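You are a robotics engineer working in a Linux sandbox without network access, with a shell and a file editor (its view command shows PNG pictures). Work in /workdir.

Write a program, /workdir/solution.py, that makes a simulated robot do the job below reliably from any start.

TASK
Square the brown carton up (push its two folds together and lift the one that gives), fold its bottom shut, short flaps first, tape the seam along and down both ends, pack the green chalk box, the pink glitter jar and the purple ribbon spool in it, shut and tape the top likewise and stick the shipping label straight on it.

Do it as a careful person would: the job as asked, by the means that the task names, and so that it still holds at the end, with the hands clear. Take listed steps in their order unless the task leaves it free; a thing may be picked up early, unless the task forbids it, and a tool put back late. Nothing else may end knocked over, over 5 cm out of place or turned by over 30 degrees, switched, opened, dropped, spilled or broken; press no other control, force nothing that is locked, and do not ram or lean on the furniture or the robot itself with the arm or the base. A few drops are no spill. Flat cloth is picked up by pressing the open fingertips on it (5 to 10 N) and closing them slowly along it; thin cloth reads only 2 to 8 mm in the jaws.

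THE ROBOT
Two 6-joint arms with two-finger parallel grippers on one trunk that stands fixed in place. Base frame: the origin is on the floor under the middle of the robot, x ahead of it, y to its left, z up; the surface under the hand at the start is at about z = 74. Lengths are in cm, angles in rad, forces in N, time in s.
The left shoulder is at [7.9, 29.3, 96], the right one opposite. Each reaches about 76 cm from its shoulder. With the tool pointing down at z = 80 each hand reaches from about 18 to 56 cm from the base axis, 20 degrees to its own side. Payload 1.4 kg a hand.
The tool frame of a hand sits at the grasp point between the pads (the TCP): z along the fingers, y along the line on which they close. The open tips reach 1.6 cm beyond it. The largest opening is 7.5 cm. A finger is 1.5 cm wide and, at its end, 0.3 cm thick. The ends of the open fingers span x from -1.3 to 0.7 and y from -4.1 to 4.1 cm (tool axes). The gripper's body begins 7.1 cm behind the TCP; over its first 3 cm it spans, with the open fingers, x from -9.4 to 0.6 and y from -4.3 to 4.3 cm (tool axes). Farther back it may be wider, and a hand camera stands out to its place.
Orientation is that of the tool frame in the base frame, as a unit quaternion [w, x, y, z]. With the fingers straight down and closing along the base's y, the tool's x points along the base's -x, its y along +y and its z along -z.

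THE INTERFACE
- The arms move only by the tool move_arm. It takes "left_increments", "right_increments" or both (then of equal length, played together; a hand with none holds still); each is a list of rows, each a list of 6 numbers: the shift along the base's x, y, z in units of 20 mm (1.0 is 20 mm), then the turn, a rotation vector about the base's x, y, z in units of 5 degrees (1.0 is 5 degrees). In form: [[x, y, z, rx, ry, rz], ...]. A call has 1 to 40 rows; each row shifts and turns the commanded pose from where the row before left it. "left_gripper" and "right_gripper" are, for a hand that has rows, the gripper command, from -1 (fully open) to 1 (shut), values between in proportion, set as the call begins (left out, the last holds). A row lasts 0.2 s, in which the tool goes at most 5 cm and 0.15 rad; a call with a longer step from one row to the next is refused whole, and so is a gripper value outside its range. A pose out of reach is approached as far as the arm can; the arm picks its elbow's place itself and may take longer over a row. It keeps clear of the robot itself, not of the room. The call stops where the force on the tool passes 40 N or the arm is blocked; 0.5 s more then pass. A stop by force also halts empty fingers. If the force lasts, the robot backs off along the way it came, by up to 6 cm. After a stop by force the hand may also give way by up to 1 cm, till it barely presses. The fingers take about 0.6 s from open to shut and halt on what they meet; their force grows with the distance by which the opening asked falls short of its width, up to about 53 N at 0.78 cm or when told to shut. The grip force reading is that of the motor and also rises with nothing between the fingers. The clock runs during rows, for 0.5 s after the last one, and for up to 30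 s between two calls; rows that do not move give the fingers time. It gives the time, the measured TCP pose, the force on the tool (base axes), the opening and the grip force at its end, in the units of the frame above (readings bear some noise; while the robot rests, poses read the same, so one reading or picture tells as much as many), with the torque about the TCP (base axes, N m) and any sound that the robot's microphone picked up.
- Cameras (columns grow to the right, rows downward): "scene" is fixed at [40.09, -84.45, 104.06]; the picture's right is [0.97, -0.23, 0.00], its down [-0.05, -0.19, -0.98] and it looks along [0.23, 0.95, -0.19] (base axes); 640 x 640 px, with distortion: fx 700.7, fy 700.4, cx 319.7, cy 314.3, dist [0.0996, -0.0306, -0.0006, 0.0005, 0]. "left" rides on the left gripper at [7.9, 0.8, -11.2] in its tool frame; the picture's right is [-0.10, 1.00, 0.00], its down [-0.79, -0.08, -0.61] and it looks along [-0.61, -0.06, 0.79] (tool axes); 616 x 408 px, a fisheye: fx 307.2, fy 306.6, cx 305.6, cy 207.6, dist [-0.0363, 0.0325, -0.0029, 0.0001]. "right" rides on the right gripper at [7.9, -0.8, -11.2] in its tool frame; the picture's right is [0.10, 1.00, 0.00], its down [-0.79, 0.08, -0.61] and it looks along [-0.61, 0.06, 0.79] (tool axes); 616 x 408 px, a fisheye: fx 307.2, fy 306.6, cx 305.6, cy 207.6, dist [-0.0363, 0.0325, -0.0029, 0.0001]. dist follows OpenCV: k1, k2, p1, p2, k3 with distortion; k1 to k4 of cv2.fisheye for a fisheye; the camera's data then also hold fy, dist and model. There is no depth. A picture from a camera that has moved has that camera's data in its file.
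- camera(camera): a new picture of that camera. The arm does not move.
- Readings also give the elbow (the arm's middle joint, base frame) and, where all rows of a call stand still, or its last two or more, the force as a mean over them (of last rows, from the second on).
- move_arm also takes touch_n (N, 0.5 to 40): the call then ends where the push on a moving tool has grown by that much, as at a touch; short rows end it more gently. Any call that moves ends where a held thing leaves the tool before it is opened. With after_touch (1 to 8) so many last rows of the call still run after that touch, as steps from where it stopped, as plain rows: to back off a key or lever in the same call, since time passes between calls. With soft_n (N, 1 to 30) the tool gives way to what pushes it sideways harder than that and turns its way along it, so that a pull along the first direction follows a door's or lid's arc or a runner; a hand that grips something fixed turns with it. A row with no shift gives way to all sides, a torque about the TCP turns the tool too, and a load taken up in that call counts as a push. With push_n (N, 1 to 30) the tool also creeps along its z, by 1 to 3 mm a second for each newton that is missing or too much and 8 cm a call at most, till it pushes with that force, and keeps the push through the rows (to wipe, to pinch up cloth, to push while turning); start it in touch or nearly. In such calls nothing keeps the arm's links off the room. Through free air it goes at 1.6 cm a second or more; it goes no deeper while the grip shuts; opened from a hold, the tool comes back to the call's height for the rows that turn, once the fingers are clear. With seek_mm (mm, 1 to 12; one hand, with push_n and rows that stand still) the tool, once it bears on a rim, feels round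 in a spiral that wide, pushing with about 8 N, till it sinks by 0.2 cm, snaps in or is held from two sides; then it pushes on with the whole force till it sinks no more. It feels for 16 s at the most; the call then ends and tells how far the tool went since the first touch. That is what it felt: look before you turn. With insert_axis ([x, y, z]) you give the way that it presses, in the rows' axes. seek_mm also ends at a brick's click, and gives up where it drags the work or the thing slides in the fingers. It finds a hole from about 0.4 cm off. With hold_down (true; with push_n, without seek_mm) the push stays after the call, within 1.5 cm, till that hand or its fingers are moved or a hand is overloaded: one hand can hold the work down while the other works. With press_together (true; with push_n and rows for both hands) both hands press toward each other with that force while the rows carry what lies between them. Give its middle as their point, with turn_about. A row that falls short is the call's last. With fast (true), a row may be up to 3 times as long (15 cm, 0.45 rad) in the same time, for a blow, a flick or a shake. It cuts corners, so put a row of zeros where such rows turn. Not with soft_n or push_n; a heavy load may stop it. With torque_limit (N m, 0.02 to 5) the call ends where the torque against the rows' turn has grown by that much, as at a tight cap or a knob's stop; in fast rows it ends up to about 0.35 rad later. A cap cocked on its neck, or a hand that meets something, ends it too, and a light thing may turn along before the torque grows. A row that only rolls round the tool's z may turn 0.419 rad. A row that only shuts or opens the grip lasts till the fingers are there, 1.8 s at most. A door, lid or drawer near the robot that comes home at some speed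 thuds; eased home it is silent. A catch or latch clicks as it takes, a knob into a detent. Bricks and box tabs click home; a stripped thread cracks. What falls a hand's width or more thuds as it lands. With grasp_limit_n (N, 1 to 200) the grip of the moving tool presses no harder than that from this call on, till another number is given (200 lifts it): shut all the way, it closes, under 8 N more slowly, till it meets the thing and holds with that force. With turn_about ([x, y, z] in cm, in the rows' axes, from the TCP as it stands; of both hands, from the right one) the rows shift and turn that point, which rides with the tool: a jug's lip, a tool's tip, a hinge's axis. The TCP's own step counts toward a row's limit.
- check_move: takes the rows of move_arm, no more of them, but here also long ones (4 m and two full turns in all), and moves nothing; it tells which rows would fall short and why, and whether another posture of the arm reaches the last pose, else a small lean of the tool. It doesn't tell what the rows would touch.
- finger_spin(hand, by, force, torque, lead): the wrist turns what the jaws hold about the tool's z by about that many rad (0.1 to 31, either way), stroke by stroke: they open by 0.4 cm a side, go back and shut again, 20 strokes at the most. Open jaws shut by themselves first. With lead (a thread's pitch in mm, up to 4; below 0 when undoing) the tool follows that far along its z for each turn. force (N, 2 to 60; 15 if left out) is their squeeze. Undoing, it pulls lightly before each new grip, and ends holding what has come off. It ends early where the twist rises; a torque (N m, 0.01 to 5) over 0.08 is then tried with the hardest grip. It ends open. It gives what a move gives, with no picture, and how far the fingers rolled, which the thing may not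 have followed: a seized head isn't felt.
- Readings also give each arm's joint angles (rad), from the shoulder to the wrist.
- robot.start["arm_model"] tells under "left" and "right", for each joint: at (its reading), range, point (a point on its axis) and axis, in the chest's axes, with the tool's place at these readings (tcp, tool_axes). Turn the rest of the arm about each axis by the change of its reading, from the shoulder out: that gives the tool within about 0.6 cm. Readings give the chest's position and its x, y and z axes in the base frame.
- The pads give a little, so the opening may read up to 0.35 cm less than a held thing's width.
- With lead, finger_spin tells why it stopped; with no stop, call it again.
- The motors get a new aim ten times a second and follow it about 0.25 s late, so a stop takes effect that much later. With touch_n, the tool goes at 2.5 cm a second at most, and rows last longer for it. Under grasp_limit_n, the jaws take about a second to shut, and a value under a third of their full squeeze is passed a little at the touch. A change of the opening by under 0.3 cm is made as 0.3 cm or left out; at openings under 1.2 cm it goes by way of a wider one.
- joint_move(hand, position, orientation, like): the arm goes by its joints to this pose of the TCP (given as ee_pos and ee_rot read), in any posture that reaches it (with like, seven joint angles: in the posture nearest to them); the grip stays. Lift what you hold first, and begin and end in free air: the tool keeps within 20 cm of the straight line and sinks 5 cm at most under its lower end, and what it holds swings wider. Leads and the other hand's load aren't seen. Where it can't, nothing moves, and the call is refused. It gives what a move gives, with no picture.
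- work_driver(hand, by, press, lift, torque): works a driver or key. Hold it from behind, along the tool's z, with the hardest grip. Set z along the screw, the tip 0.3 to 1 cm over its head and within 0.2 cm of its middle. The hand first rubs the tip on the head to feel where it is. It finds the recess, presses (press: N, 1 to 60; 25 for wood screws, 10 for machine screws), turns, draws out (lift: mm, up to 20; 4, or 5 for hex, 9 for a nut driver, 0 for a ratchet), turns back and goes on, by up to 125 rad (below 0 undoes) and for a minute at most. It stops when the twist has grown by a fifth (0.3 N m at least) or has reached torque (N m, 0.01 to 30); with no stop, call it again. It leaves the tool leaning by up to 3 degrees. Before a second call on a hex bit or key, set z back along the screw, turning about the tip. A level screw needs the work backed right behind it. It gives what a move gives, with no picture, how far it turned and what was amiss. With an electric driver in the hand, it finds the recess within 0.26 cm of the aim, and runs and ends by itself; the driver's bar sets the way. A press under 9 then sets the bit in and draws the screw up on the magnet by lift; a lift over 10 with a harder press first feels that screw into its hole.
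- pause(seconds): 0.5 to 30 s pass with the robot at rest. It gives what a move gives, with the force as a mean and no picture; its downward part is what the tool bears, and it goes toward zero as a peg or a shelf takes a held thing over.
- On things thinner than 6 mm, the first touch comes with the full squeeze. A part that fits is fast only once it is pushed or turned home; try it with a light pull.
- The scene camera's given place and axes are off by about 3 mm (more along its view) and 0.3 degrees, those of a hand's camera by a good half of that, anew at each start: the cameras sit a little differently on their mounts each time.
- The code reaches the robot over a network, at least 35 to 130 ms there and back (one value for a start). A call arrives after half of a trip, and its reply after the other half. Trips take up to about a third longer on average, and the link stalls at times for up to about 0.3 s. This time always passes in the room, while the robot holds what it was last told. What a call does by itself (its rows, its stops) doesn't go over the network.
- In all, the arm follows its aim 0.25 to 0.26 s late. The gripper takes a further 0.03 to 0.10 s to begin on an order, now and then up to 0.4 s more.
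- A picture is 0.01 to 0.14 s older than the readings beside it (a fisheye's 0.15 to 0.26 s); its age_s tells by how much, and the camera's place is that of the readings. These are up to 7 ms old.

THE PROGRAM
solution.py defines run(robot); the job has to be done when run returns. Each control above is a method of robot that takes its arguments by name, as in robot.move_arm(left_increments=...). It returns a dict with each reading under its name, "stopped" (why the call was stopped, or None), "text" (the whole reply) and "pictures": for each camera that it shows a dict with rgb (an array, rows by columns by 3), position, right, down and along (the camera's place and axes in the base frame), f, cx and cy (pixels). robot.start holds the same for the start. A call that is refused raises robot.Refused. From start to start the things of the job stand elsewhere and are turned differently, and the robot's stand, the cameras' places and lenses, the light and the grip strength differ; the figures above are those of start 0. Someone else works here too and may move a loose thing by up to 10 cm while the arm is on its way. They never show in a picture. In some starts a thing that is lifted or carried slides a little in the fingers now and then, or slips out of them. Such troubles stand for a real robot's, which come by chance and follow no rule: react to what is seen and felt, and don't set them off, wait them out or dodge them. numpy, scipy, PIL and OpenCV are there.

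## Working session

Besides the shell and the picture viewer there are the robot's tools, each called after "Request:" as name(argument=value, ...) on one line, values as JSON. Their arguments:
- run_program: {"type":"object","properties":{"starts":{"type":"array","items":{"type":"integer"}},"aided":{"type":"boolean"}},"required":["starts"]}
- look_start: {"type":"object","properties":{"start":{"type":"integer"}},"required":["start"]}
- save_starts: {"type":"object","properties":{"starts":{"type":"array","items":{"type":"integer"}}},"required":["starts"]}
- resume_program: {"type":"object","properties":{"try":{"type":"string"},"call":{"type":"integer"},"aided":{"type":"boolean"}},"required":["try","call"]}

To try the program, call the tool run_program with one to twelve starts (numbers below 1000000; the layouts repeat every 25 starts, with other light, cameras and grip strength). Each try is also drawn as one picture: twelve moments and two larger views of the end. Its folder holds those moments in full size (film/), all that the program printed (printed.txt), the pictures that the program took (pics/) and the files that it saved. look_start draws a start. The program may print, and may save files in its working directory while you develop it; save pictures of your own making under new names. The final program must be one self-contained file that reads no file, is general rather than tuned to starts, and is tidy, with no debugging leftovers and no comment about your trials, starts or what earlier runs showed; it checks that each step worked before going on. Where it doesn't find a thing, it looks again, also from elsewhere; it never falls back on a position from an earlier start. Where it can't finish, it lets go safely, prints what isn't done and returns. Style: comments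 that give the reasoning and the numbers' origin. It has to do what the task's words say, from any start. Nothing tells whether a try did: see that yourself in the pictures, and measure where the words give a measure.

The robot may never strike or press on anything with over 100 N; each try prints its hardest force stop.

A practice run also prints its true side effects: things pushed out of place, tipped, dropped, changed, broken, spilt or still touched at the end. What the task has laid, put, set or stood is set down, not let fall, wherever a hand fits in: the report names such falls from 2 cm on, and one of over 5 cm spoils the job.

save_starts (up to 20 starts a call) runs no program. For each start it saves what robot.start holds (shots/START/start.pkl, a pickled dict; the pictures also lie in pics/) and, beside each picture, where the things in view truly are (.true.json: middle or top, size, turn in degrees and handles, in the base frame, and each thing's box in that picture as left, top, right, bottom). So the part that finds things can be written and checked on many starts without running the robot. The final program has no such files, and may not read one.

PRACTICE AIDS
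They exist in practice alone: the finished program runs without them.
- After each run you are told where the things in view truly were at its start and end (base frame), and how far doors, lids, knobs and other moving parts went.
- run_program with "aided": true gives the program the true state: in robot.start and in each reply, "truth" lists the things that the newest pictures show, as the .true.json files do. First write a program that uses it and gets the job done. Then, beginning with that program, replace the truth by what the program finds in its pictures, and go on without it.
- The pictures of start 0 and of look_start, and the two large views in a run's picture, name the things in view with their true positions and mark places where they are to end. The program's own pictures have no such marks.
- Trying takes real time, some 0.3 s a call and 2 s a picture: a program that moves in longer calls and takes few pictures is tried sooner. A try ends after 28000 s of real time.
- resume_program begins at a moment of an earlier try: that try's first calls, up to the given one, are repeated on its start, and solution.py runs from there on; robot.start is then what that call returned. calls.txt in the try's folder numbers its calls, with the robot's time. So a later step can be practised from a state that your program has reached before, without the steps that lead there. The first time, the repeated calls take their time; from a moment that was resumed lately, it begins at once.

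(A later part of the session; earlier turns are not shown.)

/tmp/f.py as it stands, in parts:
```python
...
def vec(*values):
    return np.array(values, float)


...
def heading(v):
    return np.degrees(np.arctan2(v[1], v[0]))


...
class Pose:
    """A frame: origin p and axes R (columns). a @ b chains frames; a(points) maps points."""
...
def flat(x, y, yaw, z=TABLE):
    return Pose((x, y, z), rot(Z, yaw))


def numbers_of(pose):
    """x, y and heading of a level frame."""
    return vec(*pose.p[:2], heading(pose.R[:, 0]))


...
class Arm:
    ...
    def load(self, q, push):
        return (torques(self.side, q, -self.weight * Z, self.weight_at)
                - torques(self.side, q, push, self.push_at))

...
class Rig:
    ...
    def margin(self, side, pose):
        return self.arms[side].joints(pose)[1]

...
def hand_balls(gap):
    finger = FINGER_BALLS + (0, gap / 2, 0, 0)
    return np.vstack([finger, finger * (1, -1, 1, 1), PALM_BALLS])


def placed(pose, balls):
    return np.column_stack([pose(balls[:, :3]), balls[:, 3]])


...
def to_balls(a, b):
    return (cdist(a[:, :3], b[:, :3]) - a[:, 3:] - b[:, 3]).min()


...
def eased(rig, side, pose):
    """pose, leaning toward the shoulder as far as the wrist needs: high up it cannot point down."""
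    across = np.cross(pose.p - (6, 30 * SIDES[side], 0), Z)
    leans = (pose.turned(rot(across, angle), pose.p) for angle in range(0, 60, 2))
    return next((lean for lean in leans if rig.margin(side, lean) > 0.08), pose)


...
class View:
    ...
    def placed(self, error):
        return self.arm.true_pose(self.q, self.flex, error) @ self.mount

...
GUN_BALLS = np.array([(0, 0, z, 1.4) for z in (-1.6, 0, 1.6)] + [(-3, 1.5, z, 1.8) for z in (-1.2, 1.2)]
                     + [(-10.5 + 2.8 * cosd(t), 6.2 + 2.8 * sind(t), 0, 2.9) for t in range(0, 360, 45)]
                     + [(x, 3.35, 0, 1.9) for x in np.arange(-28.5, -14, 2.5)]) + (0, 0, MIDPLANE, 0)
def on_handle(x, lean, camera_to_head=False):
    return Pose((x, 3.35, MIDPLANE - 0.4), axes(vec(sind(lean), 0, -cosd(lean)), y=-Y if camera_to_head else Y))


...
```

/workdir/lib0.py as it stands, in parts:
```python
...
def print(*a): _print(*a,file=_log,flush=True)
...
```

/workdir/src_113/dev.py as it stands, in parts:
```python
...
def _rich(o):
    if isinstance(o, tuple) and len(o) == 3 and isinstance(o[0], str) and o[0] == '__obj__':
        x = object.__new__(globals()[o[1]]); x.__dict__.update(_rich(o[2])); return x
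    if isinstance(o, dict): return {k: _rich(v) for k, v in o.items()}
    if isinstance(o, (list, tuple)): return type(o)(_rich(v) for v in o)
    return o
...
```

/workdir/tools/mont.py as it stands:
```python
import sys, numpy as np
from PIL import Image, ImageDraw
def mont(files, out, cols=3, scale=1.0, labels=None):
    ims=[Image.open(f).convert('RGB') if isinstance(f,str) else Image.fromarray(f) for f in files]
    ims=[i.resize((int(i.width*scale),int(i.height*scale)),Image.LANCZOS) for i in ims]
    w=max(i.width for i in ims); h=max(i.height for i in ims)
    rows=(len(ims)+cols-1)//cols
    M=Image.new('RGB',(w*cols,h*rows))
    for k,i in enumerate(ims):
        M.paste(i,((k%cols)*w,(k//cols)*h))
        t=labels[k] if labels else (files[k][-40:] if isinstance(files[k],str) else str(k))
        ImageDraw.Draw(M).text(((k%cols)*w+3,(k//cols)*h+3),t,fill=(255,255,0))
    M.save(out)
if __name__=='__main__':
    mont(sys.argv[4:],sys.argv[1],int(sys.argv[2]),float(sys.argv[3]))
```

```bash
cd /workdir; cat src/28_look.py; sed -n 75,185p src/15_room.py
```

```text
# ---------------------------------------------------------------- looking for things

PARK = {side: Pose((27, 52 * g, 99), rot(Y, -20) @ DOWN) for side, g in SIDES.items()}
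# Till the table has been seen, the arms stay 10 cm above it and short of its far side.
UNKNOWN = {"unseen": (Pose((60, 0, TABLE)), vec(40, 99, 8)), "far side": (Pose((83, 0, TABLE)), vec(20, 99, 28))}
GAZE = unit((-0.34, 0, 0.94))  # a line of sight (tool axes) that passes clear over the fingers


def vantages(rig, side, target, distances, tilts, through=()):
    """Joint angles, line of sight and tool pose of the ways in which a hand's camera can look at
    target from those distances and angles to the vertical, unhindered but by the blocks in through."""
    blocks = [block for name, block in rig.room.items() if name not in through]
    clear, found = clearances(rig, side), []
    for distance, tilt, bearing in product(distances, tilts, range(0, 360, 30)):
        ray = rot(Z, bearing) @ vec(sind(tilt), 0, -cosd(tilt))
        sight = np.array([(*target - back * ray, 1.0) for back in np.arange(3, distance, 1.5)])
        if all(to_block(sight, *block) > 0 for block in blocks):
            for roll in range(0, 360, 30):
                pose = tip_at(target - distance * ray, rot(ray, roll) @ axes(ray, x=X) @ axes(GAZE, x=X).T, CAMERA)
                q, margin = inverse(side, pose)
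                if margin > 0.17 and clear(q).min() > 2:
                    found.append((q, ray, pose))
    return found


def look_from(rig, side, pose):
    travel(rig, side, pose, rest=2)
    rig.arms[side].outlook = rig.aim(side)
    return rig.look(side)


def outlooks(rig, side, target, distances=(24, 32, 42), tilts=(10, 30, 50), through=()):
    """Pictures of target, one after the other, each from the handiest place not yet tried."""
    options = vantages(rig, side, target, distances, tilts, through)
    while options:
        _, ray, pose = min(options, key=lambda option: np.abs(option[0] - rig.arms[side].read).sum())
        options = [option for option in options if option[1] @ ray < cosd(25)]
        with suppress(NoWay):
            yield look_from(rig, side, pose)


def block_at(name, pose):
    return pose @ BLOCKS[name][0], BLOCKS[name][1]


def plain(name, pose):
    """Round things have no heading."""
    return pose if name in SHAPES else Pose(pose.p)


def parts_of(name):
    return (name, "label") if name == "feeder" else (name,)


def put(rig, name, pose):
    rig.things[name] = pose = plain(name, pose)
    rig.room.update({part: block_at(part, pose) for part in parts_of(name)})


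def recognise(rig, views, name, area=EVERYWHERE):
    """Notes a thing's place if the views show it. A true fit agrees in 60 to 80 % of the pixels
    or of the rim (print and glare take the rest), a chance one in under 35 %. A doubtful find
    from afar is looked at from near by."""
    taken = [block for other, block in rig.room.items() if other not in (name, *UNKNOWN)]
    pose, quality = search(views, name, area, taken)
    note("  sees", name, pose and numbers_of(pose), quality, len(views))  # DEV
    if quality <= 0.4:
        doubtful = area is EVERYWHERE and quality > 0.25
        return doubtful and look_near(rig, name, "left" if pose.p[1] > -15 else "right", pose)
    if name in ("flat carton", "chalk box") and name in rig.things and pose.R[:, 0] @ rig.things[name].R[:, 0] < 0:
        pose = pose @ Pose(R=rot(Z, 180))  # their outlines look the same from both ends
    put(rig, name, pose)
    return True


def look_near(rig, name, side, pose):
    middle, views = pose(CLUES[name][1] if name in CLUES else 2 * Z), []
    for view in islice(outlooks(rig, side, middle, through=(*parts_of(name), *UNKNOWN)), 4):
        views.append(view)
        if len(views) > 1 and recognise(rig, views, name, (middle[:2] - 16, middle[:2] + 16)):
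            return True
    return False


def find(rig, name, side):
    """Looks for a thing round its last place, then all over the table."""
    if name not in rig.things or not look_near(rig, name, side, rig.things[name]):
        views = []
        for side, g in SIDES.items():
            park(rig, OTHER[side])
            for x, y in product((40, 60), (5, 30, 55)):
                views += islice(outlooks(rig, side, vec(x, g * y - 15, TABLE + 3), through=UNKNOWN), 1)
        if not recognise(rig, views, name):
            raise Trouble(f"the {name} is not to be found")
    return rig.things[name]


def park(rig, side):
    if not alike(rig.aim(side), PARK[side], 3, 10):
        travel(rig, side, PARK[side])


def spotted(rig, side, name):
    """A thing's exact place, if the hand's camera shows it about where it is on record."""
    before, view = rig.things[name], rig.look(side)
    if name in SHAPES:
        now, quality = refine([view], name, [before])
    else:
        now, quality = search([view], name, (before.p[:2] - 5, before.p[:2] + 5))
    note("  hover", rig.robot.n, name, now and numbers_of(before.inv() @ now), quality); showerr(rig, name, now)  # DEV
    if quality < 0.35 or not alike(now, before, 1.5, 8):
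        return None
    # The flatter the line of sight, the less it tells of a small thing's distance.
    ray = unit(before.p - view.pose.p) * (1, 1, 0) * (name in ITEMS)
    return now + (before.p - now.p) @ ray * ray


def close_in(rig, side, name, choose, gap, hover=6.0):
    """Takes the open fingers down round a thing, in the grip (in its frame) that choose(its pose)
    gives, and returns that grip. Someone may move it meanwhile, so the hand looks from above and once
    more when it is down; it does without that only if a search has just found the thing unmoved."""
    def tool(up):
        return eased(rig, side, rig.things[name] @ grip + up * Z)

    unmoved = False
    for _ in range(6):
        grip = choose(rig.things[name])
        travel(rig, side, tool(hover), gap=gap, rest=2)
        now = spotted(rig, side, name)
        if now or unmoved:
            put(rig, name, now or rig.things[name])
            rig.go(side, tool(2.5))
            rig.settle(side)
            rig.go(side, tool(0), speed=0.6, rest=2)
            if rig.lag(side)[2] < 0.7 and (spotted(rig, side, name) or unmoved):
                return grip
            rise(rig, side, hover, speed=1.2)
        before = rig.things[name]
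        unmoved = alike(find(rig, name, side), before, 1.5, 6)
    raise Trouble(f"the {name} does not stay in its place")
    postures (one list for each end), else where two random trees meet."""
    # An end that is nearer to something than berth sets its own bound.
    least = np.minimum(berth, np.minimum(distances(first), distances(last)) - 0.2)

    def free(a, b):
        parts = np.linspace(0, 1, int(np.abs(b - a).max() / 0.05) + 2)[1:]
        return all((distances(a + (b - a) * t) >= least).all() for t in np.r_[parts[::-4], parts])

    trees = [[[end]] + [[end, q] for q in ups if free(end, q)] for end, ups in zip((first, last), raised)]
    ways = sorted((a + b[::-1] for a in trees[0] for b in trees[1]), key=lambda way: np.abs(np.diff(way, axis=0)).sum())
    for way in ways:
        if all(free(a, b) for a, b in zip(way, way[1:])):
            return way[1:]
    random = np.random.default_rng(0)
    for k in range(2000):
        mine, others = trees[k % 2], trees[1 - k % 2]
        branch = mine[random.integers(len(mine))]
        q = branch[-1] + random.normal(0, (0.15, 0.2, 0.2, 0.25, 0.25, 0.25)) + 0.15 * (others[0][0] - branch[-1])
        q = np.clip(q, LOW + 0.12, HIGH - 0.12)
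        if q[2] < FORE_BEND + 0.3 or not free(branch[-1], q):
            continue
        mine.append(branch + [q])
        near = min(others, key=lambda b: np.abs(b[-1] - q).max())
        if free(q, near[-1]):
            way = (mine[-1] + near[::-1])[::1 if k % 2 == 0 else -1]
            kept, i = [], 0
            while i < len(way) - 1:
                i = next(j for j in range(len(way) - 1, i, -1) if j == i + 1 or free(way[i], way[j]))
                kept.append(way[i])
            return kept
    raise NoWay("found no free way for an arm")


def eased(rig, side, pose):
    """pose, leaning toward the shoulder as far as the wrist needs: high up it cannot point down."""
    across = np.cross(pose.p - (6, 30 * SIDES[side], 0), Z)
    leans = (pose.turned(rot(across, angle), pose.p) for angle in range(0, 60, 2))
    return next((lean for lean in leans if rig.margin(side, lean) > 0.08), pose)


def ease(rig, side, poses, gap=7.5, ignore=()):
    """How comfortably an arm takes all these poses: the least of its distance from things (cm)
    and its joints' margin (tenths of a rad)."""
    least = 10 * min(rig.margin(side, pose) for pose in poses)
    if least > 0:
        distances = clearances(rig, side, gap, ignore)
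        least = min(least, *(distances(inverse(side, pose)[0]).min() for pose in poses))
    return least


def rise(rig, side, by, **options):
    rig.go(side, *[eased(rig, side, rig.aim(side) + h * Z) for h in np.linspace(0, by, int(by / 3) + 2)[1:]], **options)


def travel(rig, side, pose, gap=None, rest=0, speed=3.2):
    """Takes one hand to pose through free air."""
    def raised(pose):
        q = inverse(side, pose)[0]
        ups = [inverse(side, pose + rise * Z) for rise in (4, 8, 14, 20)]
        return [up for up, margin in ups if margin > 0.1] + [q - (0, tilt, 0, 0, 0, 0) for tilt in (0.25, 0.5)]

    here, other = rig.aim(side), rig.arms[OTHER[side]]
    if other.aim is other.outlook and clearances(rig, side, gap)(inverse(side, pose)[0])[1] < 2:
        park(rig, other.side)
    rig.arms[side].trim = np.zeros(6)  # it held for the last posture only
    # 2 cm covers the lag of the soft arms. If the robot finds that too near to itself, a wider way is taken.
    for berth in (2.0, 4.0, 6.0):
        path = [here]
        for q in route(clearances(rig, side, gap), inverse(side, here)[0], inverse(side, pose)[0],
                       (raised(here), raised(pose)), berth):
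            path += rig.swing(side, forward(side, q), speed=speed, start=path[-1])
        try:
            rig.play({side: path[1:]}, {side: gap}, rest=rest)
            return rig.catch_up(side)
        except Halted as why:
            if "would meet" not in str(why):
                raise
            reached = np.argmin([np.abs(inverse(side, step)[0] - rig.arms[side].read).max() for step in path])
            rig.play({side: path[:max(1, reached)][::-1]})
    raise NoWay("an arm would meet the robot")


def back_off(rig):
    """Ends all pushing and takes the hands out of touch; what they carry stays held."""
    def stepped(side, pose):
        with suppress(Halted):
            if rig.margin(side, pose) > 0.03:
                rig.go(side, pose, speed=1)
                if np.linalg.norm(rig.lag(side)) < 2:
                    return True
                rig.go(side, rig.where(side))  # it is caught; pulling on would only wind the arm up
        return False

    for arm in rig.arms.values():
        arm.aim, arm.push, arm.trim = arm.where(), NO_PUSH, np.zeros(6)
    with suppress(Halted):
        rig.play({side: [rig.aim(side)] * 2 for side in SIDES})
    for side, arm in rig.arms.items():
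        if not arm.holds and clearances(rig, side)(arm.read)[2:].min() < 1.5:
            with suppress(Halted):
                rig.grip(side, rig.gap(side) + 3, grasp_limit_n=200)
            stepped(side, arm.aim + -3 * arm.aim.R[:, 2])
    ways = {side: [way for way in product((-1, 0, 1), (-1, 0, 1), (0, 1)) if any(way)] for side in SIDES}
    for _, side in product(range(7), SIDES):
        if clearances(rig, side)(rig.arms[side].read)[1:].min() < 1.5:
            # Straight up, unless another way leads farther off the robot itself.
            from_robot = clearances(rig, side, ignore=("table", *rig.room))
            steps = {way: eased(rig, side, rig.aim(side) + 3 * unit(way)) for way in ways[side]}
            way = max(steps, key=lambda way: min(3, from_robot(inverse(side, steps[way])[0])[1:].min()) + unit(way)[2])
            if not stepped(side, steps[way]):
                ways[side].remove(way)
```

```bash
cd /workdir; sed -n 1,199p src/80_plan.py | grep -n -A32 "^def gun_places"; grep -n -B1 -A3 "^35[01]\b" runs/134_start181/calls.txt | cut -c1-300 | head; cat > /tmp/c.py <<'EOF'
exec(open('/workdir/tools/dev.py').read())
job,off,ever=_rich(pickle.load(open('/workdir/runs/134_start181/ckpt_5.pkl','rb'))[1]); rig=job.rig
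print('stage',numbers_of(job.stage),'home',rig.homes and numbers_of(rig.homes.get('gun')), 'table', rig.things['table'] if not isinstance(rig.things['table'],Pose) else numbers_of(rig.things['table']))
gun=flat(72.4,-42,105.8)
for cam in (False,True):
  for x in (-24,-21.5,-19):
    print(cam,x,' '.join('%d:%.2f/%.2f'%(l,rig.margin('right',gun@on_handle(x,l,cam)),rig.margin('right',job.stage@on_handle(x,l,cam))) for l in (-45,-35,-25,-10,10,25,40)))
print({k:(numbers_of(b[0]),b[1]) for k,b in rig.room.items()})
EOF
python3 /tmp/c.py; grep -n -A22 "^def drag_flat" src/38_square.py;  grep -n -A22 "^def drag" src/38_square.py | head -70
```

```text
154:def gun_places(rig, swept, grips):
155-    """Options, as for choose, to lay the gun clear of swept where it can be taken in those grips."""
156-    for x, y, yaw in product(range(38, 75, 3), range(-70, -39, 3), range(-24, 100, 12)):
157-        place = flat(x, y, yaw) @ Pose(-BLOCKS["gun"][0].p * (1, 1, 0))
158-        score, more = judge(rig, [("right", place @ grip + h * Z, hand_balls(6)) for grip in grips for h in (0, 5)],
159-                            [block_at("gun", place)])
160-        if more is not None:
161-            # It lies on its side plate; the handle may stand out over the table's edge.
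162-            support = on_table(rig, place(np.array([(0, 0, 0), (-10.5, 11.7, 0), (-16, 3.4, 0)]))) / 4
163-            score = min(score, to_block(swept, *block_at("gun", place)) / 2, support)
164-            yield score - 0.005 * np.linalg.norm(place.p - rig.things["gun"].p), more, place
165-
166-
167-def clear_item(rig, name, swept, packing):
168-    """Moves a thing till its place has the best grade to be had, and returns that: 1 if the left hand
169-    reaches it, 2 if it is also clear of swept, 3 if it is easy to pack from there while the carton
170-    stands at packing."""
171-    def grade(pose, least=0):
172-        clear, later = to_block(swept, *block_at(name, pose)) > 1.5, copy(rig)
173-        later.room = {**rig.room, "carton": open_block(packing)}
174-        if clear and handiest(later, "left", name, pose, PACKING_LEANS)[0] > 0.6:
175-            return 3
176-        return 1 + clear if least <= 1 + clear and handiest(rig, "left", name, pose, MOVING_LEANS)[0] > 0.3 else 0
177-
178-    def places(side, grip, least):
179-        others = [block for other, block in rig.room.items() if other != name]
180-        for spot, yaw in product(free_spots(rig, swept if least > 1 else None, others), range(0, 360, 20)):
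181-            pose = flat(*spot, yaw)
182-            if (grip_ease(rig, side, name, pose @ grip) > 0.6 and grade(plain(name, pose), least) >= least
183-                    and min(to_block(dots(block_at(name, pose)), *block) for block in others) > 2):
184-                yield pose
185-
186-    def better(side, grip):
349-349 689.6 s move_arm
350:350 692.3 s move_arm
351:351 693.3 s move_arm
352-352 698.3 s move_arm
353-353 702.4 s move_arm
354-354 706.9 s move_arm
stage [ 64.5 -50.8  36. ] home [ 64.4 -49.5  23.9] table [ 58. -24.   0.]
False -24 -45:-1.24/-0.44 -35:-1.41/-0.25 -25:-1.61/-0.08 -10:-1.96/0.15 10:-2.52/0.53 25:-2.96/0.62 40:-3.41/0.60
False -21.5 -45:-1.11/-0.58 -35:-1.27/-0.39 -25:-1.47/-0.20 -10:-1.81/0.05 10:-2.35/0.50 25:-2.78/0.63 40:-3.23/0.67
False -19 -45:-1.00/-0.73 -35:-1.15/-0.53 -25:-1.34/-0.33 -10:-1.67/-0.06 10:-2.18/0.47 25:-2.61/0.63 40:-3.04/0.73
True -24 -45:-1.54/-0.22 -35:-1.80/0.07 -25:-2.08/0.16 -10:-2.51/0.28 10:-3.10/0.40 25:-3.52/0.48 40:-3.91/0.56
True -21.5 -45:-1.40/-0.26 -35:-1.65/-0.15 -25:-1.92/0.11 -10:-2.35/0.23 10:-2.92/0.34 25:-3.33/0.42 40:-3.72/0.49
True -19 -45:-1.26/-0.34 -35:-1.51/-0.17 -25:-1.77/0.06 -10:-2.18/0.18 10:-2.74/0.29 25:-3.15/0.36 40:-3.53/0.42
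{'leaflet': (array([ 85.1, -12.6,  -0.6]), array([ 8., 21., 15.])), 'feeder': (array([ 51.9,  19.7, -16.6]), array([5.4, 6. , 3.8])), 'label': (array([ 48.2,  20.8, -16.6]), array([5. , 3.1, 0.3])), 'ribbon spool': (array([32., 30.,  0.]), array([2.6, 2.6, 1.4])), 'chalk box': (array([32., 20., 40.]), array([4.4, 2.6, 1.2])), 'glitter jar': (array([42., 30.,  0.]), array([2.3, 2.3, 1.8])), 'gun': (array([ 49.4, -70.3,  10. ]), array([15.7,  6.6,  2.9])), 'carton': (array([ 45.2, -12.5, 134.8]), array([10.4,  7.3, 11.3]))}
94:def drag_flat(rig, goal):
95-    way, turning = next_leg(rig.things["flat carton"], goal)
96-    if turning:
97-        spots = [{side: vec(g * x, g * y, 0.6) for side, g in SIDES.items()}
98-                 for x, y in product((-14, -8, 8, 14), (-9, 0, 9)) if (way[0].R @ (x, y, 0))[1] > 7]
99-    else:
100-        spots = [{"right": vec(x, y, 0.6)} for x, y in ((0, 0), (7, 0), (-7, 0), (0, 6), (0, -6))]
101-    grips = reach_over(rig, "flat carton", way, spots)
102-    confirm_flat(rig)
103-    put(rig, "flat carton", way[-1])
104-    slide(rig, grips, way)
105-
106-
107-def drag_lying(rig, carton, goal):
108-    (way, turning), top = next_leg(carton.place, goal), (2 * HALF[1] - 0.6) * Z
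109-    if turning:
110-        spots = [{side: top + g * x * X for side, g in SIDES.items()} for x in (-8.5, 8.5)]
111-    else:  # pressed on the side that it moves away from, it does not tip
112-        spots = [{side: top - 3.5 * unit(carton.place.inv()(goal.p))} for side in SIDES]
113-    grips = reach_over(rig, "carton", way, spots)
114-    confirm(rig, carton)
115-    carton.expect(place=way[-1])
116-    slide(rig, grips, way)
94:def drag_flat(rig, goal):
95-    way, turning = next_leg(rig.things["flat carton"], goal)
96-    if turning:
97-        spots = [{side: vec(g * x, g * y, 0.6) for side, g in SIDES.items()}
98-                 for x, y in product((-14, -8, 8, 14), (-9, 0, 9)) if (way[0].R @ (x, y, 0))[1] > 7]
99-    else:
100-        spots = [{"right": vec(x, y, 0.6)} for x, y in ((0, 0), (7, 0), (-7, 0), (0, 6), (0, -6))]
101-    grips = reach_over(rig, "flat carton", way, spots)
102-    confirm_flat(rig)
103-    put(rig, "flat carton", way[-1])
104-    slide(rig, grips, way)
105-
106-
107:def drag_lying(rig, carton, goal):
108-    (way, turning), top = next_leg(carton.place, goal), (2 * HALF[1] - 0.6) * Z
109-    if turning:
110-        spots = [{side: top + g * x * X for side, g in SIDES.items()} for x in (-8.5, 8.5)]
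111-    else:  # pressed on the side that it moves away from, it does not tip
112-        spots = [{side: top - 3.5 * unit(carton.place.inv()(goal.p))} for side in SIDES]
113-    grips = reach_over(rig, "carton", way, spots)
114-    confirm(rig, carton)
115-    carton.expect(place=way[-1])
116-    slide(rig, grips, way)
117-
118-
119-FOLD = 17.35  # from the flat carton's middle to the middle of a fingertip that touches a fold
120-SQUARED = 8.3  # from there to the squared carton's: 6.8 by its sizes, and the left hand gives way by the rest
121-
122-
123-def fold_tool(side, x, z):
124-    """Fingertips at a fold, in the flat carton's frame: the hand slants away from the carton, one
125-    finger above the other, so that the raised fold lodges between their tips."""
126-    g = SIDES[side]
127-    return tip_at(vec(x, 0, z), rot(Z, 10 * g) @ axes(vec(-g, 0, -1), x=Y))
128-
129-
```

```bash
cd /workdir; sed -n 1,93p src/38_square.py; cat src/25_shapes.py | sed -n 1,104p
```

```text
# ---------------------------------------------------------------- squaring

def measure_flat(rig):
    """The flat carton's place, to a millimetre or two, from its outline in both hands' pictures."""
    carton = rig.things["flat carton"]
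    views = [view for side in SIDES
             for view in islice(outlooks(rig, side, carton.p, (32, 40, 48), through=["flat carton"]), 1)]
    if not recognise(rig, views + [rig.look("scene")], "flat carton"):
        find(rig, "flat carton", "right")
    carton = rig.things["flat carton"]
    matches = [(view, match) for view in views if (match := match_flat(view, carton))]
    if matches:
        def misses(numbers):
            return np.concatenate([((view.project(flat(*numbers)(points)) - pixels) * normals).sum(1)
                                   for view, (points, pixels, normals) in matches])

        put(rig, "flat carton", flat(*least_squares(misses, numbers_of(carton)).x))
    showflat(rig, len(matches))  # DEV
    return rig.things["flat carton"]


def confirm_flat(rig):
    carton = rig.things["flat carton"]
    confirm_place(rig, carton, carton.p, lambda place: posed(place, SHAPES["flat carton"]), 0.08)


def sliding_way(now, goal):
    """The flat carton is first shifted, then turned on the spot."""
    shifted = Pose(goal.p, now.R)
    return [a.toward(b, t) for a, b in ((now, shifted), (shifted, goal)) for t in (0.25, 0.5, 0.75, 1)]


def reach_over(rig, name, way, spots):
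    """Takes shut fingertips to just over a carton that is to be slid along way, at the best of the
    spots (each for one hand or for both, in the carton's frame). Returns the hands' grips."""
    def grips_at(side, spot):
        """The easiest ways to touch a spot: their ease, the grip, and the arm's balls along the way."""
        # Pressed beyond the table's edge, the carton would tip.
        borne, grips = on_table(rig, np.array([pose(spot) for pose in way])) / 2, []
        for lean, bearing in product((0, 15, 30, 45), range(0, 360, 30)):
            grip = tip_at(spot, aslant(bearing, lean))
            score = ease(rig, side, [pose @ grip for pose in way[::2]], 0, (name, "table"))
            grips.append((min(1.2, borne, score) - lean / 100, grip))
        return [(score, grip, [arm_balls(side, inverse(side, pose @ grip)[0], hand_balls(0)) for pose in way[::2]])
                for score, grip in sorted(grips, key=lambda option: -option[0])[:16]]

    def merit(option):
        scores, grips, balls = zip(*option.values())
        lever = np.linalg.norm(grips[0](TIP)[:2])
        if len(option) == 1:
            return scores[0] - 0.02 * lever
        return min(*scores, min(map(to_balls, *balls)) / 4 - 0.5) + 0.06 * lever

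    for side in SIDES:
        park(rig, side)
    best = max((dict(zip(option, hands)) for option in spots
                for hands in product(*(grips_at(*spot) for spot in option.items()))), key=merit)
    note("  reach over", list(best), merit(best), [f1(g(TIP)) for _, g, _ in best.values()])  # DEV
    for side, (_, grip, _) in best.items():
        travel(rig, side, eased(rig, side, way[0] @ grip + 4 * Z), gap=0)
    return {side: grip for side, (_, grip, _) in best.items()}


def slide(rig, grips, way):
    """Presses the fingertips on the carton, where they grip better than the table does, and slides it."""
    def move(poses, up=0.0, speed=1.0, **options):
        paths = {side: rig.line(side, *[pose @ grip + up * Z for pose in poses], speed=speed, spin=0.06)
                 for side, grip in grips.items()}
        count = max(map(len, paths.values()))
        rig.play({side: [path[k * len(path) // count] for k in range(count)] for side, path in paths.items()},
                 **options)

    move(way[:1], speed=0.7)
    move(way[:1] * 3, pushes=dict.fromkeys(grips, -4.5 * Z))
    move(way[1:], rest=2)
    # The soft arms end about 1 cm short, which is made up for.
    for side in grips:
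        grips[side] += -rig.lag(side).clip(-1.5, 1.5) * (1, 1, 0) @ way[-1].R
    move(way[-1:], rest=2)
    move(way[-1:] * 2, pushes=dict.fromkeys(grips, NO_PUSH))
    move(way[-1:], 4)


def next_leg(now, goal):
    """The poses on the next leg of a slide, and whether it is a turn. One hand shifts a carton; it takes
    two, far apart, to turn it, by 40 degrees at a time."""
    turning = np.linalg.norm(goal.p - now.p) < 4
    goal = Pose(goal.p, rot(Z, turning * np.clip(heading(now.R.T @ goal.R[:, 0]), -40, 40)) @ now.R)
    return [now.toward(goal, t) for t in np.linspace(0, 1, 5)], turning




# ---------------------------------------------------------------- the things on the table
# Each has its origin on the table; the sizes (cm) are measured in calibrated pictures.

def cuboid(low, high):
    return np.array([(x, y, z) for x in (low[0], high[0]) for y in (low[1], high[1]) for z in (low[2], high[2])], float)


def drum(radius, low, high):
    return np.vstack([circle(radius, low), circle(radius, high)])


ITEMS = {"chalk box": vec(8.8, 5.2, 2.4), "glitter jar": vec(4.6, 4.6, 3.6), "ribbon spool": vec(5.2, 5.2, 2.8)}
LABEL = cuboid((-5, -3.1, 7.5), (5, 3.1, 7.5))
SHAPES = {
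    "flat carton": [(cuboid((-16.7, -12, 0.5), (16.7, 12, 1.1)), "card")],
    "gun": [(drum(5.5, 0.5, 5.3) + (-10.5, 6.2, 0), "orange"), (circle(3.75, 5.3) + (-10.5, 6.2, 0), "blue"),
            (cuboid((-29.8, 2.3, 1.3), (-17, 4.4, 4.5)), "blue")],
    "chalk box": [(cuboid((-4.4, -2.6, 0), (4.4, 2.6, 2.4)), "green"),
                  (cuboid((-3.9, -2.1, 2.4), (3.9, 2.1, 2.4)), None)],
    # The feeder's origin is under the label's middle, with x away from the robot.
    "feeder": [(cuboid((-1.4, -6, 0), (9.2, 6, 7.3)), "slate"), (LABEL, "white")],
    "leaflet": [(np.array([(x, y, z) for x, z in ((0, 0), (13.4, 26.5)) for y in (-21, 21)]), "white")],
}
# To search for each: a colour of it, that colour's middle in its frame and width, and headings to try.
CLUES = {"flat carton": ("card", (0, 0, 1), 24, (0, 45, 90, 135)),
         "gun": ("orange", (-10.5, 6.2, 4.5), 10, range(0, 360, 5)),
         "chalk box": ("green", (0, 0, 1.8), 7, (0, 45, 90, 135)),
         "feeder": ("slate", (4, 0, 5), 12, (-40, 0, 40)),
         "leaflet": ("white", (3, 0, 6), 24, (-15, 0, 15))}
# The block that each takes up, in its own frame.
BLOCKS = {"flat carton": (Pose((0, 0, 0.65)), vec(17, 12.1, 0.65)),
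          "gun": (Pose((-14.2, 5.1, 2.9)), vec(15.7, 6.6, 2.9)),
          "feeder": (Pose((3.9, 0, 3.8)), vec(5.4, 6, 3.8)), "label": (Pose(7.4 * Z), vec(5, 3.1, 0.3)),
          "leaflet": (Pose((13.8, 0, 9.6), rot(Y, 26.8)), vec(8, 21, 15)),
          **{name: (Pose(size[2] / 2 * Z), size / 2) for name, size in ITEMS.items()}}
TABLE_HALF = vec(35, 60)
EVERYWHERE = vec(20, -90), vec(95, 45)


def posed(pose, parts):
    return [(pose(points), colour) for points, colour in parts]


def refine(views, name, guesses):
    """The pose, near the guesses, in which a thing's shape fits the views best, and how well."""
    points = np.vstack([points for points, _ in SHAPES[name]])
    middle = (points.min(0) + points.max(0)) / 2
    centres = np.array([guess(middle) for guess in guesses])
    radius = 1.1 * np.linalg.norm(points - middle, axis=1).max() + 2 + np.ptp(centres, axis=0).max() / 2
    patches = patches_of(views, centres.mean(0), radius, 8 if name == "leaflet" else 4)  # no one view shows all of that
    if not patches:
        return guesses[0], 0.0

    def pose(x, y, yaw):
        return flat(x, y, yaw) @ Pose(-middle * (1, 1, 0))

    numbers, quality = fit(patches, lambda *numbers: posed(pose(*numbers), SHAPES[name]),
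                           [numbers_of(guess @ Pose(middle)) for guess in guesses],
                           vec(radius / 8, radius / 8, 10))
    return pose(*numbers), quality


def search_round(views, name, area, taken):
    """The jar is nearly as grey as the table, so both round things are found by the rim of their
    top. The spool's has a purple ring (log B/G over 0.1), the jar's no colour at all; a ring
    printed on the leaflet is lighter and yellower than that."""
    radius = ITEMS[name][0] / 2
    for place, share in rims(views, radius, TABLE + ITEMS[name][2], area):
        top = place + np.vstack([circle(part * radius, 0) for part in (0.2, 0.5, 0.72, 0.8, 0.88)])
        looks = [[view.sample(channel, top) for channel in (view.light, *view.chroma.transpose(2, 0, 1))]
                 for view in views if view.sample(1.0 - view.hidden, top).mean() > 0.6]
        if looks and all(to_block(vec(*place, radius - 0.5)[None], *block) > 0 for block in taken):
            light, purple, colourful = np.median(
                [(np.median(light), np.percentile(blue, 85), np.percentile(np.abs([red, blue]), 85))
                 for light, red, blue in looks], 0)
            grey = purple < 0.05 and colourful < 0.12 and (light < 1.1 or purple > -0.035)
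            if purple > 0.06 if name == "ribbon spool" else grey:
                return flat(*place[:2], 0), share
    return None, 0.0


def search(views, name, area=EVERYWHERE, taken=()):
    """Looks for a thing all over an area, but not in the blocks that are taken by others.
    Returns its pose and how well it fits there."""
    if name not in SHAPES:
        return search_round(views, name, area, taken)
    colour, middle, size, headings = CLUES[name]
    found = [refine(views, name, [flat(*place[:2], yaw) @ Pose(vec(-1, -1, 0) * middle) for yaw in headings])
             for place in blots(views, colour, TABLE + middle[2], size, area)]
    return max(found, key=lambda found: found[1], default=(None, 0.0))


def search_table(views, carton):
    """The frame in the middle of the table top: where a rectangle of its size covers most grey.
    Walls and floor may be grey, too, so it also has to lie under the carton."""
    grid, found = table_grid(vec(0, -130), vec(130, 90), 1.0), []
    for yaw in range(-6, 7):
        turned = grid @ rot(Z, yaw).T
        cover = uniform_filter(colour_map(views, "table", turned), (2 * TABLE_HALF).astype(int) - 1, mode="constant")
        cover[(np.abs(turned - carton.p)[..., :2] > TABLE_HALF - 5).any(axis=2)] = -1
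        found.append((cover.max(), *turned[np.unravel_index(cover.argmax(), cover.shape)][:2], yaw))
    return flat(*max(found)[1:])
```

```bash
cd /workdir; cat > /tmp/c.py <<'EOF'
exec(open('/workdir/tools/dev.py').read())
job,off,ever=_rich(pickle.load(open('/workdir/runs/134_start181/ckpt_5.pkl','rb'))[1]); rig=job.rig
C=[(-21.5,10),(-21.5,25),(-22,40),(-24,48),(-21.5,10,True),(-23,-10,True),(-24,-25,True),(-21.5,-10),(-21.5,25,True)]
G=[on_handle(*c) for c in C]
for c,g in zip(C,G): 
    B=placed(g,hand_balls(6)); print(c,'clear of gun %.1f table %.1f'%(to_balls(B,GUN_BALLS[:13]),(B[:,2]-B[:,3]).min()),'stage %.2f'%rig.margin('right',job.stage@g))
ROLL=vec(-10.5,6.2,0)
for y in (-35,-45,-52,-60,-68):
  for x in (40,46,52,58,66,74):
    s=''
    for yaw in range(-180,180,15):
        gun=flat(x,y,yaw)@Pose(-ROLL)
        k=next((k for k,g in enumerate(G) if rig.margin('right',gun@g)>0.1 and rig.margin('right',eased(rig,'right',gun@g+7*Z))>0.05),None)
        s+='.' if k is None else str(k)
    print(x,y,s)
import glob
S=[]
for f in sorted(glob.glob('/workdir/runs/1[1-3]*/ckpt_2.pkl')):
    j=_rich(pickle.load(open(f,'rb'))[1])[0]
    if hasattr(j,'stage'): S.append(np.r_[j.stage(ROLL)[:2],heading(j.stage.R[:,0]),[j.rig.margin('right',j.stage@g) for g in G[4:7]]])
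np.set_printoptions(precision=2); print(np.min(S,0),np.median(S,0),np.max(S,0))
EOF
python3 /tmp/c.py
```

```text
(-21.5, 10) clear of gun 2.4 table 0.9 stage 0.50
(-21.5, 25) clear of gun 3.2 table 0.9 stage 0.63
(-22, 40) clear of gun 4.0 table 1.0 stage 0.65
(-24, 48) clear of gun 6.0 table 1.1 stage 0.55
(-21.5, 10, True) clear of gun 4.5 table 0.8 stage 0.34
(-23, -10, True) clear of gun 5.2 table 0.9 stage 0.26
(-24, -25, True) clear of gun 2.1 table 0.9 stage 0.16
(-21.5, -10) clear of gun -0.2 table 0.8 stage 0.05
(-21.5, 25, True) clear of gun 4.3 table 0.7 stage 0.42
40 -35 544444000000000000044555
46 -35 655544000000000000055666
52 -35 ..665000000000000006....
58 -35 .....600000000000.......
66 -35 ........00000012........
74 -35 .........211122.........
40 -45 554440000000000000455555
46 -45 665440000000000000566666
52 -45 ..66500000000000067.....
58 -45 ....700000000001........
66 -45 .......21000112.........
74 -45 ........322222..........
40 -52 554400000000000004556665
46 -52 6654000000000000066.....
52 -52 ...6000000000000........
58 -52 ......000000001.........
66 -52 .......2111112..........
74 -52 ........322223..........
40 -60 6550000000000000066...66
46 -60 ..60000000000006........
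52 -60 ....60000000002.........
58 -60 ......10000011..........
66 -60 .......2111123..........
74 -60 ........32223...........
40 -68 ..600000000000..........
46 -68 ...70000000001..........
52 -68 .....100000012..........
58 -68 ......2111112...........
66 -68 .......322223...........
74 -68 .........333............
[ 40.35 -68.15  12.     0.16   0.03  -0.19] [ 47.39 -62.15  24.     0.28   0.16  -0.01] [ 55.93 -51.94  36.     0.49   0.48   0.51]
```

```bash
cd /workdir; sed -n 75,299p src/10_arm.py
```

```text
    places = [points[1:3].mean(0), points[2:4].mean(0), points[3:5].mean(0), points[4],
              points[4] + 7 * pose.R[:, 2]]
    total = np.zeros(6)
    for carried_by, mass, place in zip((2, 3, 4, 4, 6), (1.4, 1.0, 0.45, 0.35, 0.75), places):
        moment = (np.cross(place - points, -9.81 * mass * Z) * directions).sum(1) / 100
        total[:carried_by] += moment[:carried_by]
    return total


class Arm:
    """One arm: what it is told, where it is meant to be, and how its readings err."""

    def __init__(self, side):
        self.side = side
        self.error = np.zeros(15)  # joint zeros (rad), hand mount (cm, rad), arm's foot (cm)
        self.told, self.sure = None, True  # the robot's commanded pose, and whether it is known for certain
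        self.aim = None  # where the tool is truly meant to be
        self.outlook = None  # the last aim that was only for a picture, and may be given up
        self.read = None  # joint readings at the last reply
        self.way = np.zeros(6)  # way in which each joint last went, -1 to 1
        self.trim = np.zeros(6)  # what settling has added to the joint commands
        self.weight, self.weight_at = 0.0, np.zeros(3)  # N, and its place in the tool frame
        self.holds = None  # the name of what the hand carries, and the grip on it
        self.held = np.zeros((0, 4))  # balls (tool frame) round that
        self.push, self.push_at = np.zeros(3), TIP  # force that the tool is to exert

    def empty(self):
        self.holds, self.held, self.weight, self.push_at = None, np.zeros((0, 4)), 0.0, TIP

    def load(self, q, push):
        return (torques(self.side, q, -self.weight * Z, self.weight_at)
                - torques(self.side, q, push, self.push_at))

    def flex(self, q, push):
        return BENDING * (own_weight(self.side, q) + self.load(q, push)) - PLAY * self.way

    def true_pose(self, q, flex, error=None):
        e = self.error if error is None else error
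        return forward(self.side, q + e[:6] + flex) @ Pose(e[6:9], exp(e[9:12])) + e[12:]

    def where(self):
        return self.true_pose(self.read, self.flex(self.read, self.push))

    def joints(self, pose, push=None):
        """The readings at which the tool is truly at pose, and their margin to the limits."""
        e = self.error
        q, margin = inverse(self.side, (pose + -e[12:]) @ Pose(e[6:9], exp(e[9:12])).inv())
        reach = margin if q[2] < FORE_BEND + 0.6 else 1.0
        q = q - e[:6] - self.flex(q, self.push if push is None else push)
        return q, min(reach, (q - LOW).min(), (HIGH - q).min())

    def command(self, q, push):
        """Joint commands that hold the readings q against friction and load."""
        return q + self.trim + (FRICTION * self.way - self.load(q, push)) / STIFFNESS


class Rig:
    """Moves both arms in true coordinates."""

    def __init__(self, robot):
        self.robot = robot
        self.arms = {side: Arm(side) for side in SIDES}
        self.things = {}  # name -> where each thing was last seen or put
        self.homes = {}  # name -> where a tool was first taken from
        self.room = {}  # name -> the block that it takes up
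        self.greys = {}  # camera -> the table's colour in its last picture
        self.scene_error = Pose()  # where the fixed camera is, from where it is said to be
        self.doubted = None  # the place that the fixed camera last said the carton had left
        self.sounds = ""  # all that the microphone has picked up
        self.take(robot.start)
        for side, arm in self.arms.items():
            arm.told, arm.aim = self.reading(side), arm.where()

    def reading(self, side):
        w, x, y, z = self.reply[side + "_ee_rot"]
        return Pose(self.reply[side + "_ee_pos"], Rotation.from_quat([x, y, z, w]).as_matrix())

    def take(self, reply):
        self.reply = reply
        self.sounds += " ".join(str(text) for name, text in reply.items() if "hear" in name)
        for side, arm in self.arms.items():
            arm.read = inverse(side, self.reading(side))[0]

    def where(self, side):
        return self.arms[side].where()

    def aim(self, side):
        return self.arms[side].aim

    def gap(self, side):
        return self.reply[side + "_finger_gap"]

    def margin(self, side, pose):
        return self.arms[side].joints(pose)[1]

    def play(self, paths, gaps=None, pushes=None, rest=0, **options):
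        """Runs paths (side -> a pose for each row). gaps: jaw openings, cm. pushes: forces that
        the tools are to exert by the last row."""
        count = max(len(path) for path in paths.values())
        told = {}
        for side, path in paths.items():
            arm = self.arms[side]
            first, last = arm.push, np.asarray((pushes or {}).get(side, arm.push), float)
            before, told[side] = arm.joints(arm.aim)[0], []
            for k in range(count + rest):
                push = first + (last - first) * min(1, (k + 1) / count)
                q, margin = arm.joints(path[min(k, len(path) - 1)], push)
                arm.sure &= margin > 0
                arm.way = np.clip(arm.way + (q - before) / 0.002, -1, 1)
                before = q
                told[side].append(forward(side, np.clip(arm.command(q, push), LOW + 0.015, HIGH - 0.015)))
            arm.aim, arm.push = path[-1], last
        self.send(told, gaps, **options)

    def send(self, told, gaps=None, **options):
        rows = {side: [] for side in told}
        for poses in zip(*told.values()):
            steps = {}
            for side, pose in zip(told, poses):
                arm = self.arms[side]
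                steps[side] = np.r_[pose.p - arm.told.p, log(pose.R @ arm.told.R.T)]
                arm.told = pose
            # A row may go 5 cm and 0.15 rad at most; longer ones are split.
            parts = max(int(max(np.linalg.norm(s[:3]) / 4.9, np.linalg.norm(s[3:]) / 0.148)) + 1
                        for s in steps.values())
            for side, step in steps.items():
                rows[side] += [(np.r_[step[:3] / 2, np.degrees(step[3:]) / 5] / parts).tolist()] * parts
        for first in range(0, len(rows[side]), 40):
            call = dict(options)
            for side in told:
                call[side + "_increments"] = rows[side][first:first + 40]
                if gaps and gaps.get(side) is not None:
                    call[side + "_gripper"] = float(np.clip(1 - 2 * gaps[side] / 7.5, -1, 1))
            self.take(self.robot.move_arm(**call))
            why = self.reply["stopped"] or " ".join(
                str(text) for name, text in self.reply.items() if "out of reach" in name)
            if why:
                # The robot has moved its commanded pose back to the tool; after a stop, in both arms.
                for side in SIDES if self.reply["stopped"] else told:
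                    arm = self.arms[side]
                    arm.told, arm.trim, arm.way = self.reading(side), np.zeros(6), np.zeros(6)
                    arm.aim, arm.push, arm.sure = arm.where(), NO_PUSH, False
                raise Halted(why)

    def line(self, side, *poses, speed=2.0, spin=0.1, start=None):
        """Straight path through poses, at speed cm and spin rad a row."""
        path, a = [], start or self.aim(side)
        for b in poses:
            n = int(np.ceil(max(np.linalg.norm(b.p - a.p) / speed, np.linalg.norm(log(b.R @ a.R.T)) / spin, 1)))
            path += [a.toward(b, k / n) for k in range(1, n + 1)]
            a = b
        return path

    def swing(self, side, pose, speed=3.5, spin=0.13, start=None):
        """Path on which the joints turn evenly: it never leaves their ranges."""
        a, b = inverse(side, start or self.aim(side))[0], inverse(side, pose)[0]
        fine = [forward(side, a + (b - a) * t) for t in np.linspace(0, 1, 9)]
        n = 8 * max(max(np.linalg.norm(v.p - u.p) / speed, np.linalg.norm(log(v.R @ u.R.T)) / spin)
                    for u, v in zip(fine, fine[1:]))
        n = max(1, int(np.ceil(n)))
        return [forward(side, a + (b - a) * k / n) for k in range(1, n)] + [pose]

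    def go(self, side, *poses, speed=2.0, spin=0.1, gap=None, push=None, **options):
        self.play({side: self.line(side, *poses, speed=speed, spin=spin)}, {side: gap},
                         None if push is None else {side: push}, **options)

    def shift(self, side, by, **options):
        self.go(side, self.aim(side) + np.asarray(by, float), **options)

    def grip(self, side, gap, **options):
        """A row that does not move the arm at all lasts till the jaws are there."""
        self.send({side: [self.arms[side].told] * 3}, {side: gap}, **options)

    def lag(self, side, point=TIP):
        """How far a point of the tool is from where it is meant to be."""
        return self.where(side)(point) - self.aim(side)(point)

    def catch_up(self, side):
        """After a stop or at the end of its reach the robot changes its commanded pose and does not say
        to what. In free air that shows as a lag beyond what friction explains, and the record is made good."""
        arm = self.arms[side]
        meant, got = forward(side, arm.joints(arm.aim)[0]), self.reading(side)
        if not (alike(meant, got, 1.5, 5) if arm.sure else alike(meant, got, 0.5, 2.5)):
            note("  catch up", self.robot.n, side, arm.sure, got.p - meant.p, np.degrees(log(got.R @ meant.R.T)))  # DEV
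            arm.told = Pose(arm.told.p + got.p - meant.p, got.R @ meant.R.T @ arm.told.R)
            self.play({side: [arm.aim] * 3})
        arm.sure = True

    def settle(self, *sides, within=0.12, point=TIP, tries=3):
        """In free air: trims the joint commands till the tools are where they are meant to be."""
        for _ in range(tries):
            told = {}
            for side in sides:
                if np.linalg.norm(self.lag(side, point)) > within:
                    arm = self.arms[side]
                    q = arm.joints(arm.aim)[0]
                    miss = q - arm.read
                    way = np.where(np.abs(miss) > 0.0015, np.sign(miss), arm.way)
                    # A joint that must go on is told to go farther; one that must turn back
                    # has its friction fed the other way, and keeps half of what it overshot.
                    arm.trim += np.where(np.abs(miss) > 0.0015, np.where(way * arm.way > 0, 1.0, 0.3), 0) * miss
                    arm.way = way
                    told[side] = [forward(side, np.clip(arm.command(q, arm.push), LOW + 0.015, HIGH - 0.015))] * 2
            if not told:
                break
            self.send(told)

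    def look(self, name):
        """A picture, with a hand camera's place made good by the arm's calibration."""
        picture = self.robot.camera(camera=name)["pictures"][name]
        view = View(picture, self.arms.get(name), self.reading(name) if name in SIDES else None)
        if name not in SIDES:
            view.pose = view.pose @ self.scene_error
        for side, arm in self.arms.items():
            hand = placed(self.where(side), hand_balls(self.gap(side)))
            links, count = arm_balls(side, arm.read, np.zeros((0, 4))), len(FINGER_BALLS)
            view.hide([hand[:count], hand[count:2 * count], hand[2 * count:2 * count + 9]])
            view.hide([np.array([(6, 30 * SIDES[side], z, 5.5) for z in (90, 98)])])  # its turret
            if arm.holds and arm.holds[0] != "label":
                view.hide([placed(self.where(side), arm.held)])
            if side != name:
                view.hide([hand[2 * count:], links[:4], links[3:10], links[9:]])
        view.balance(self.greys.get(name))
        self.greys[name] = view.grey
        return view
```

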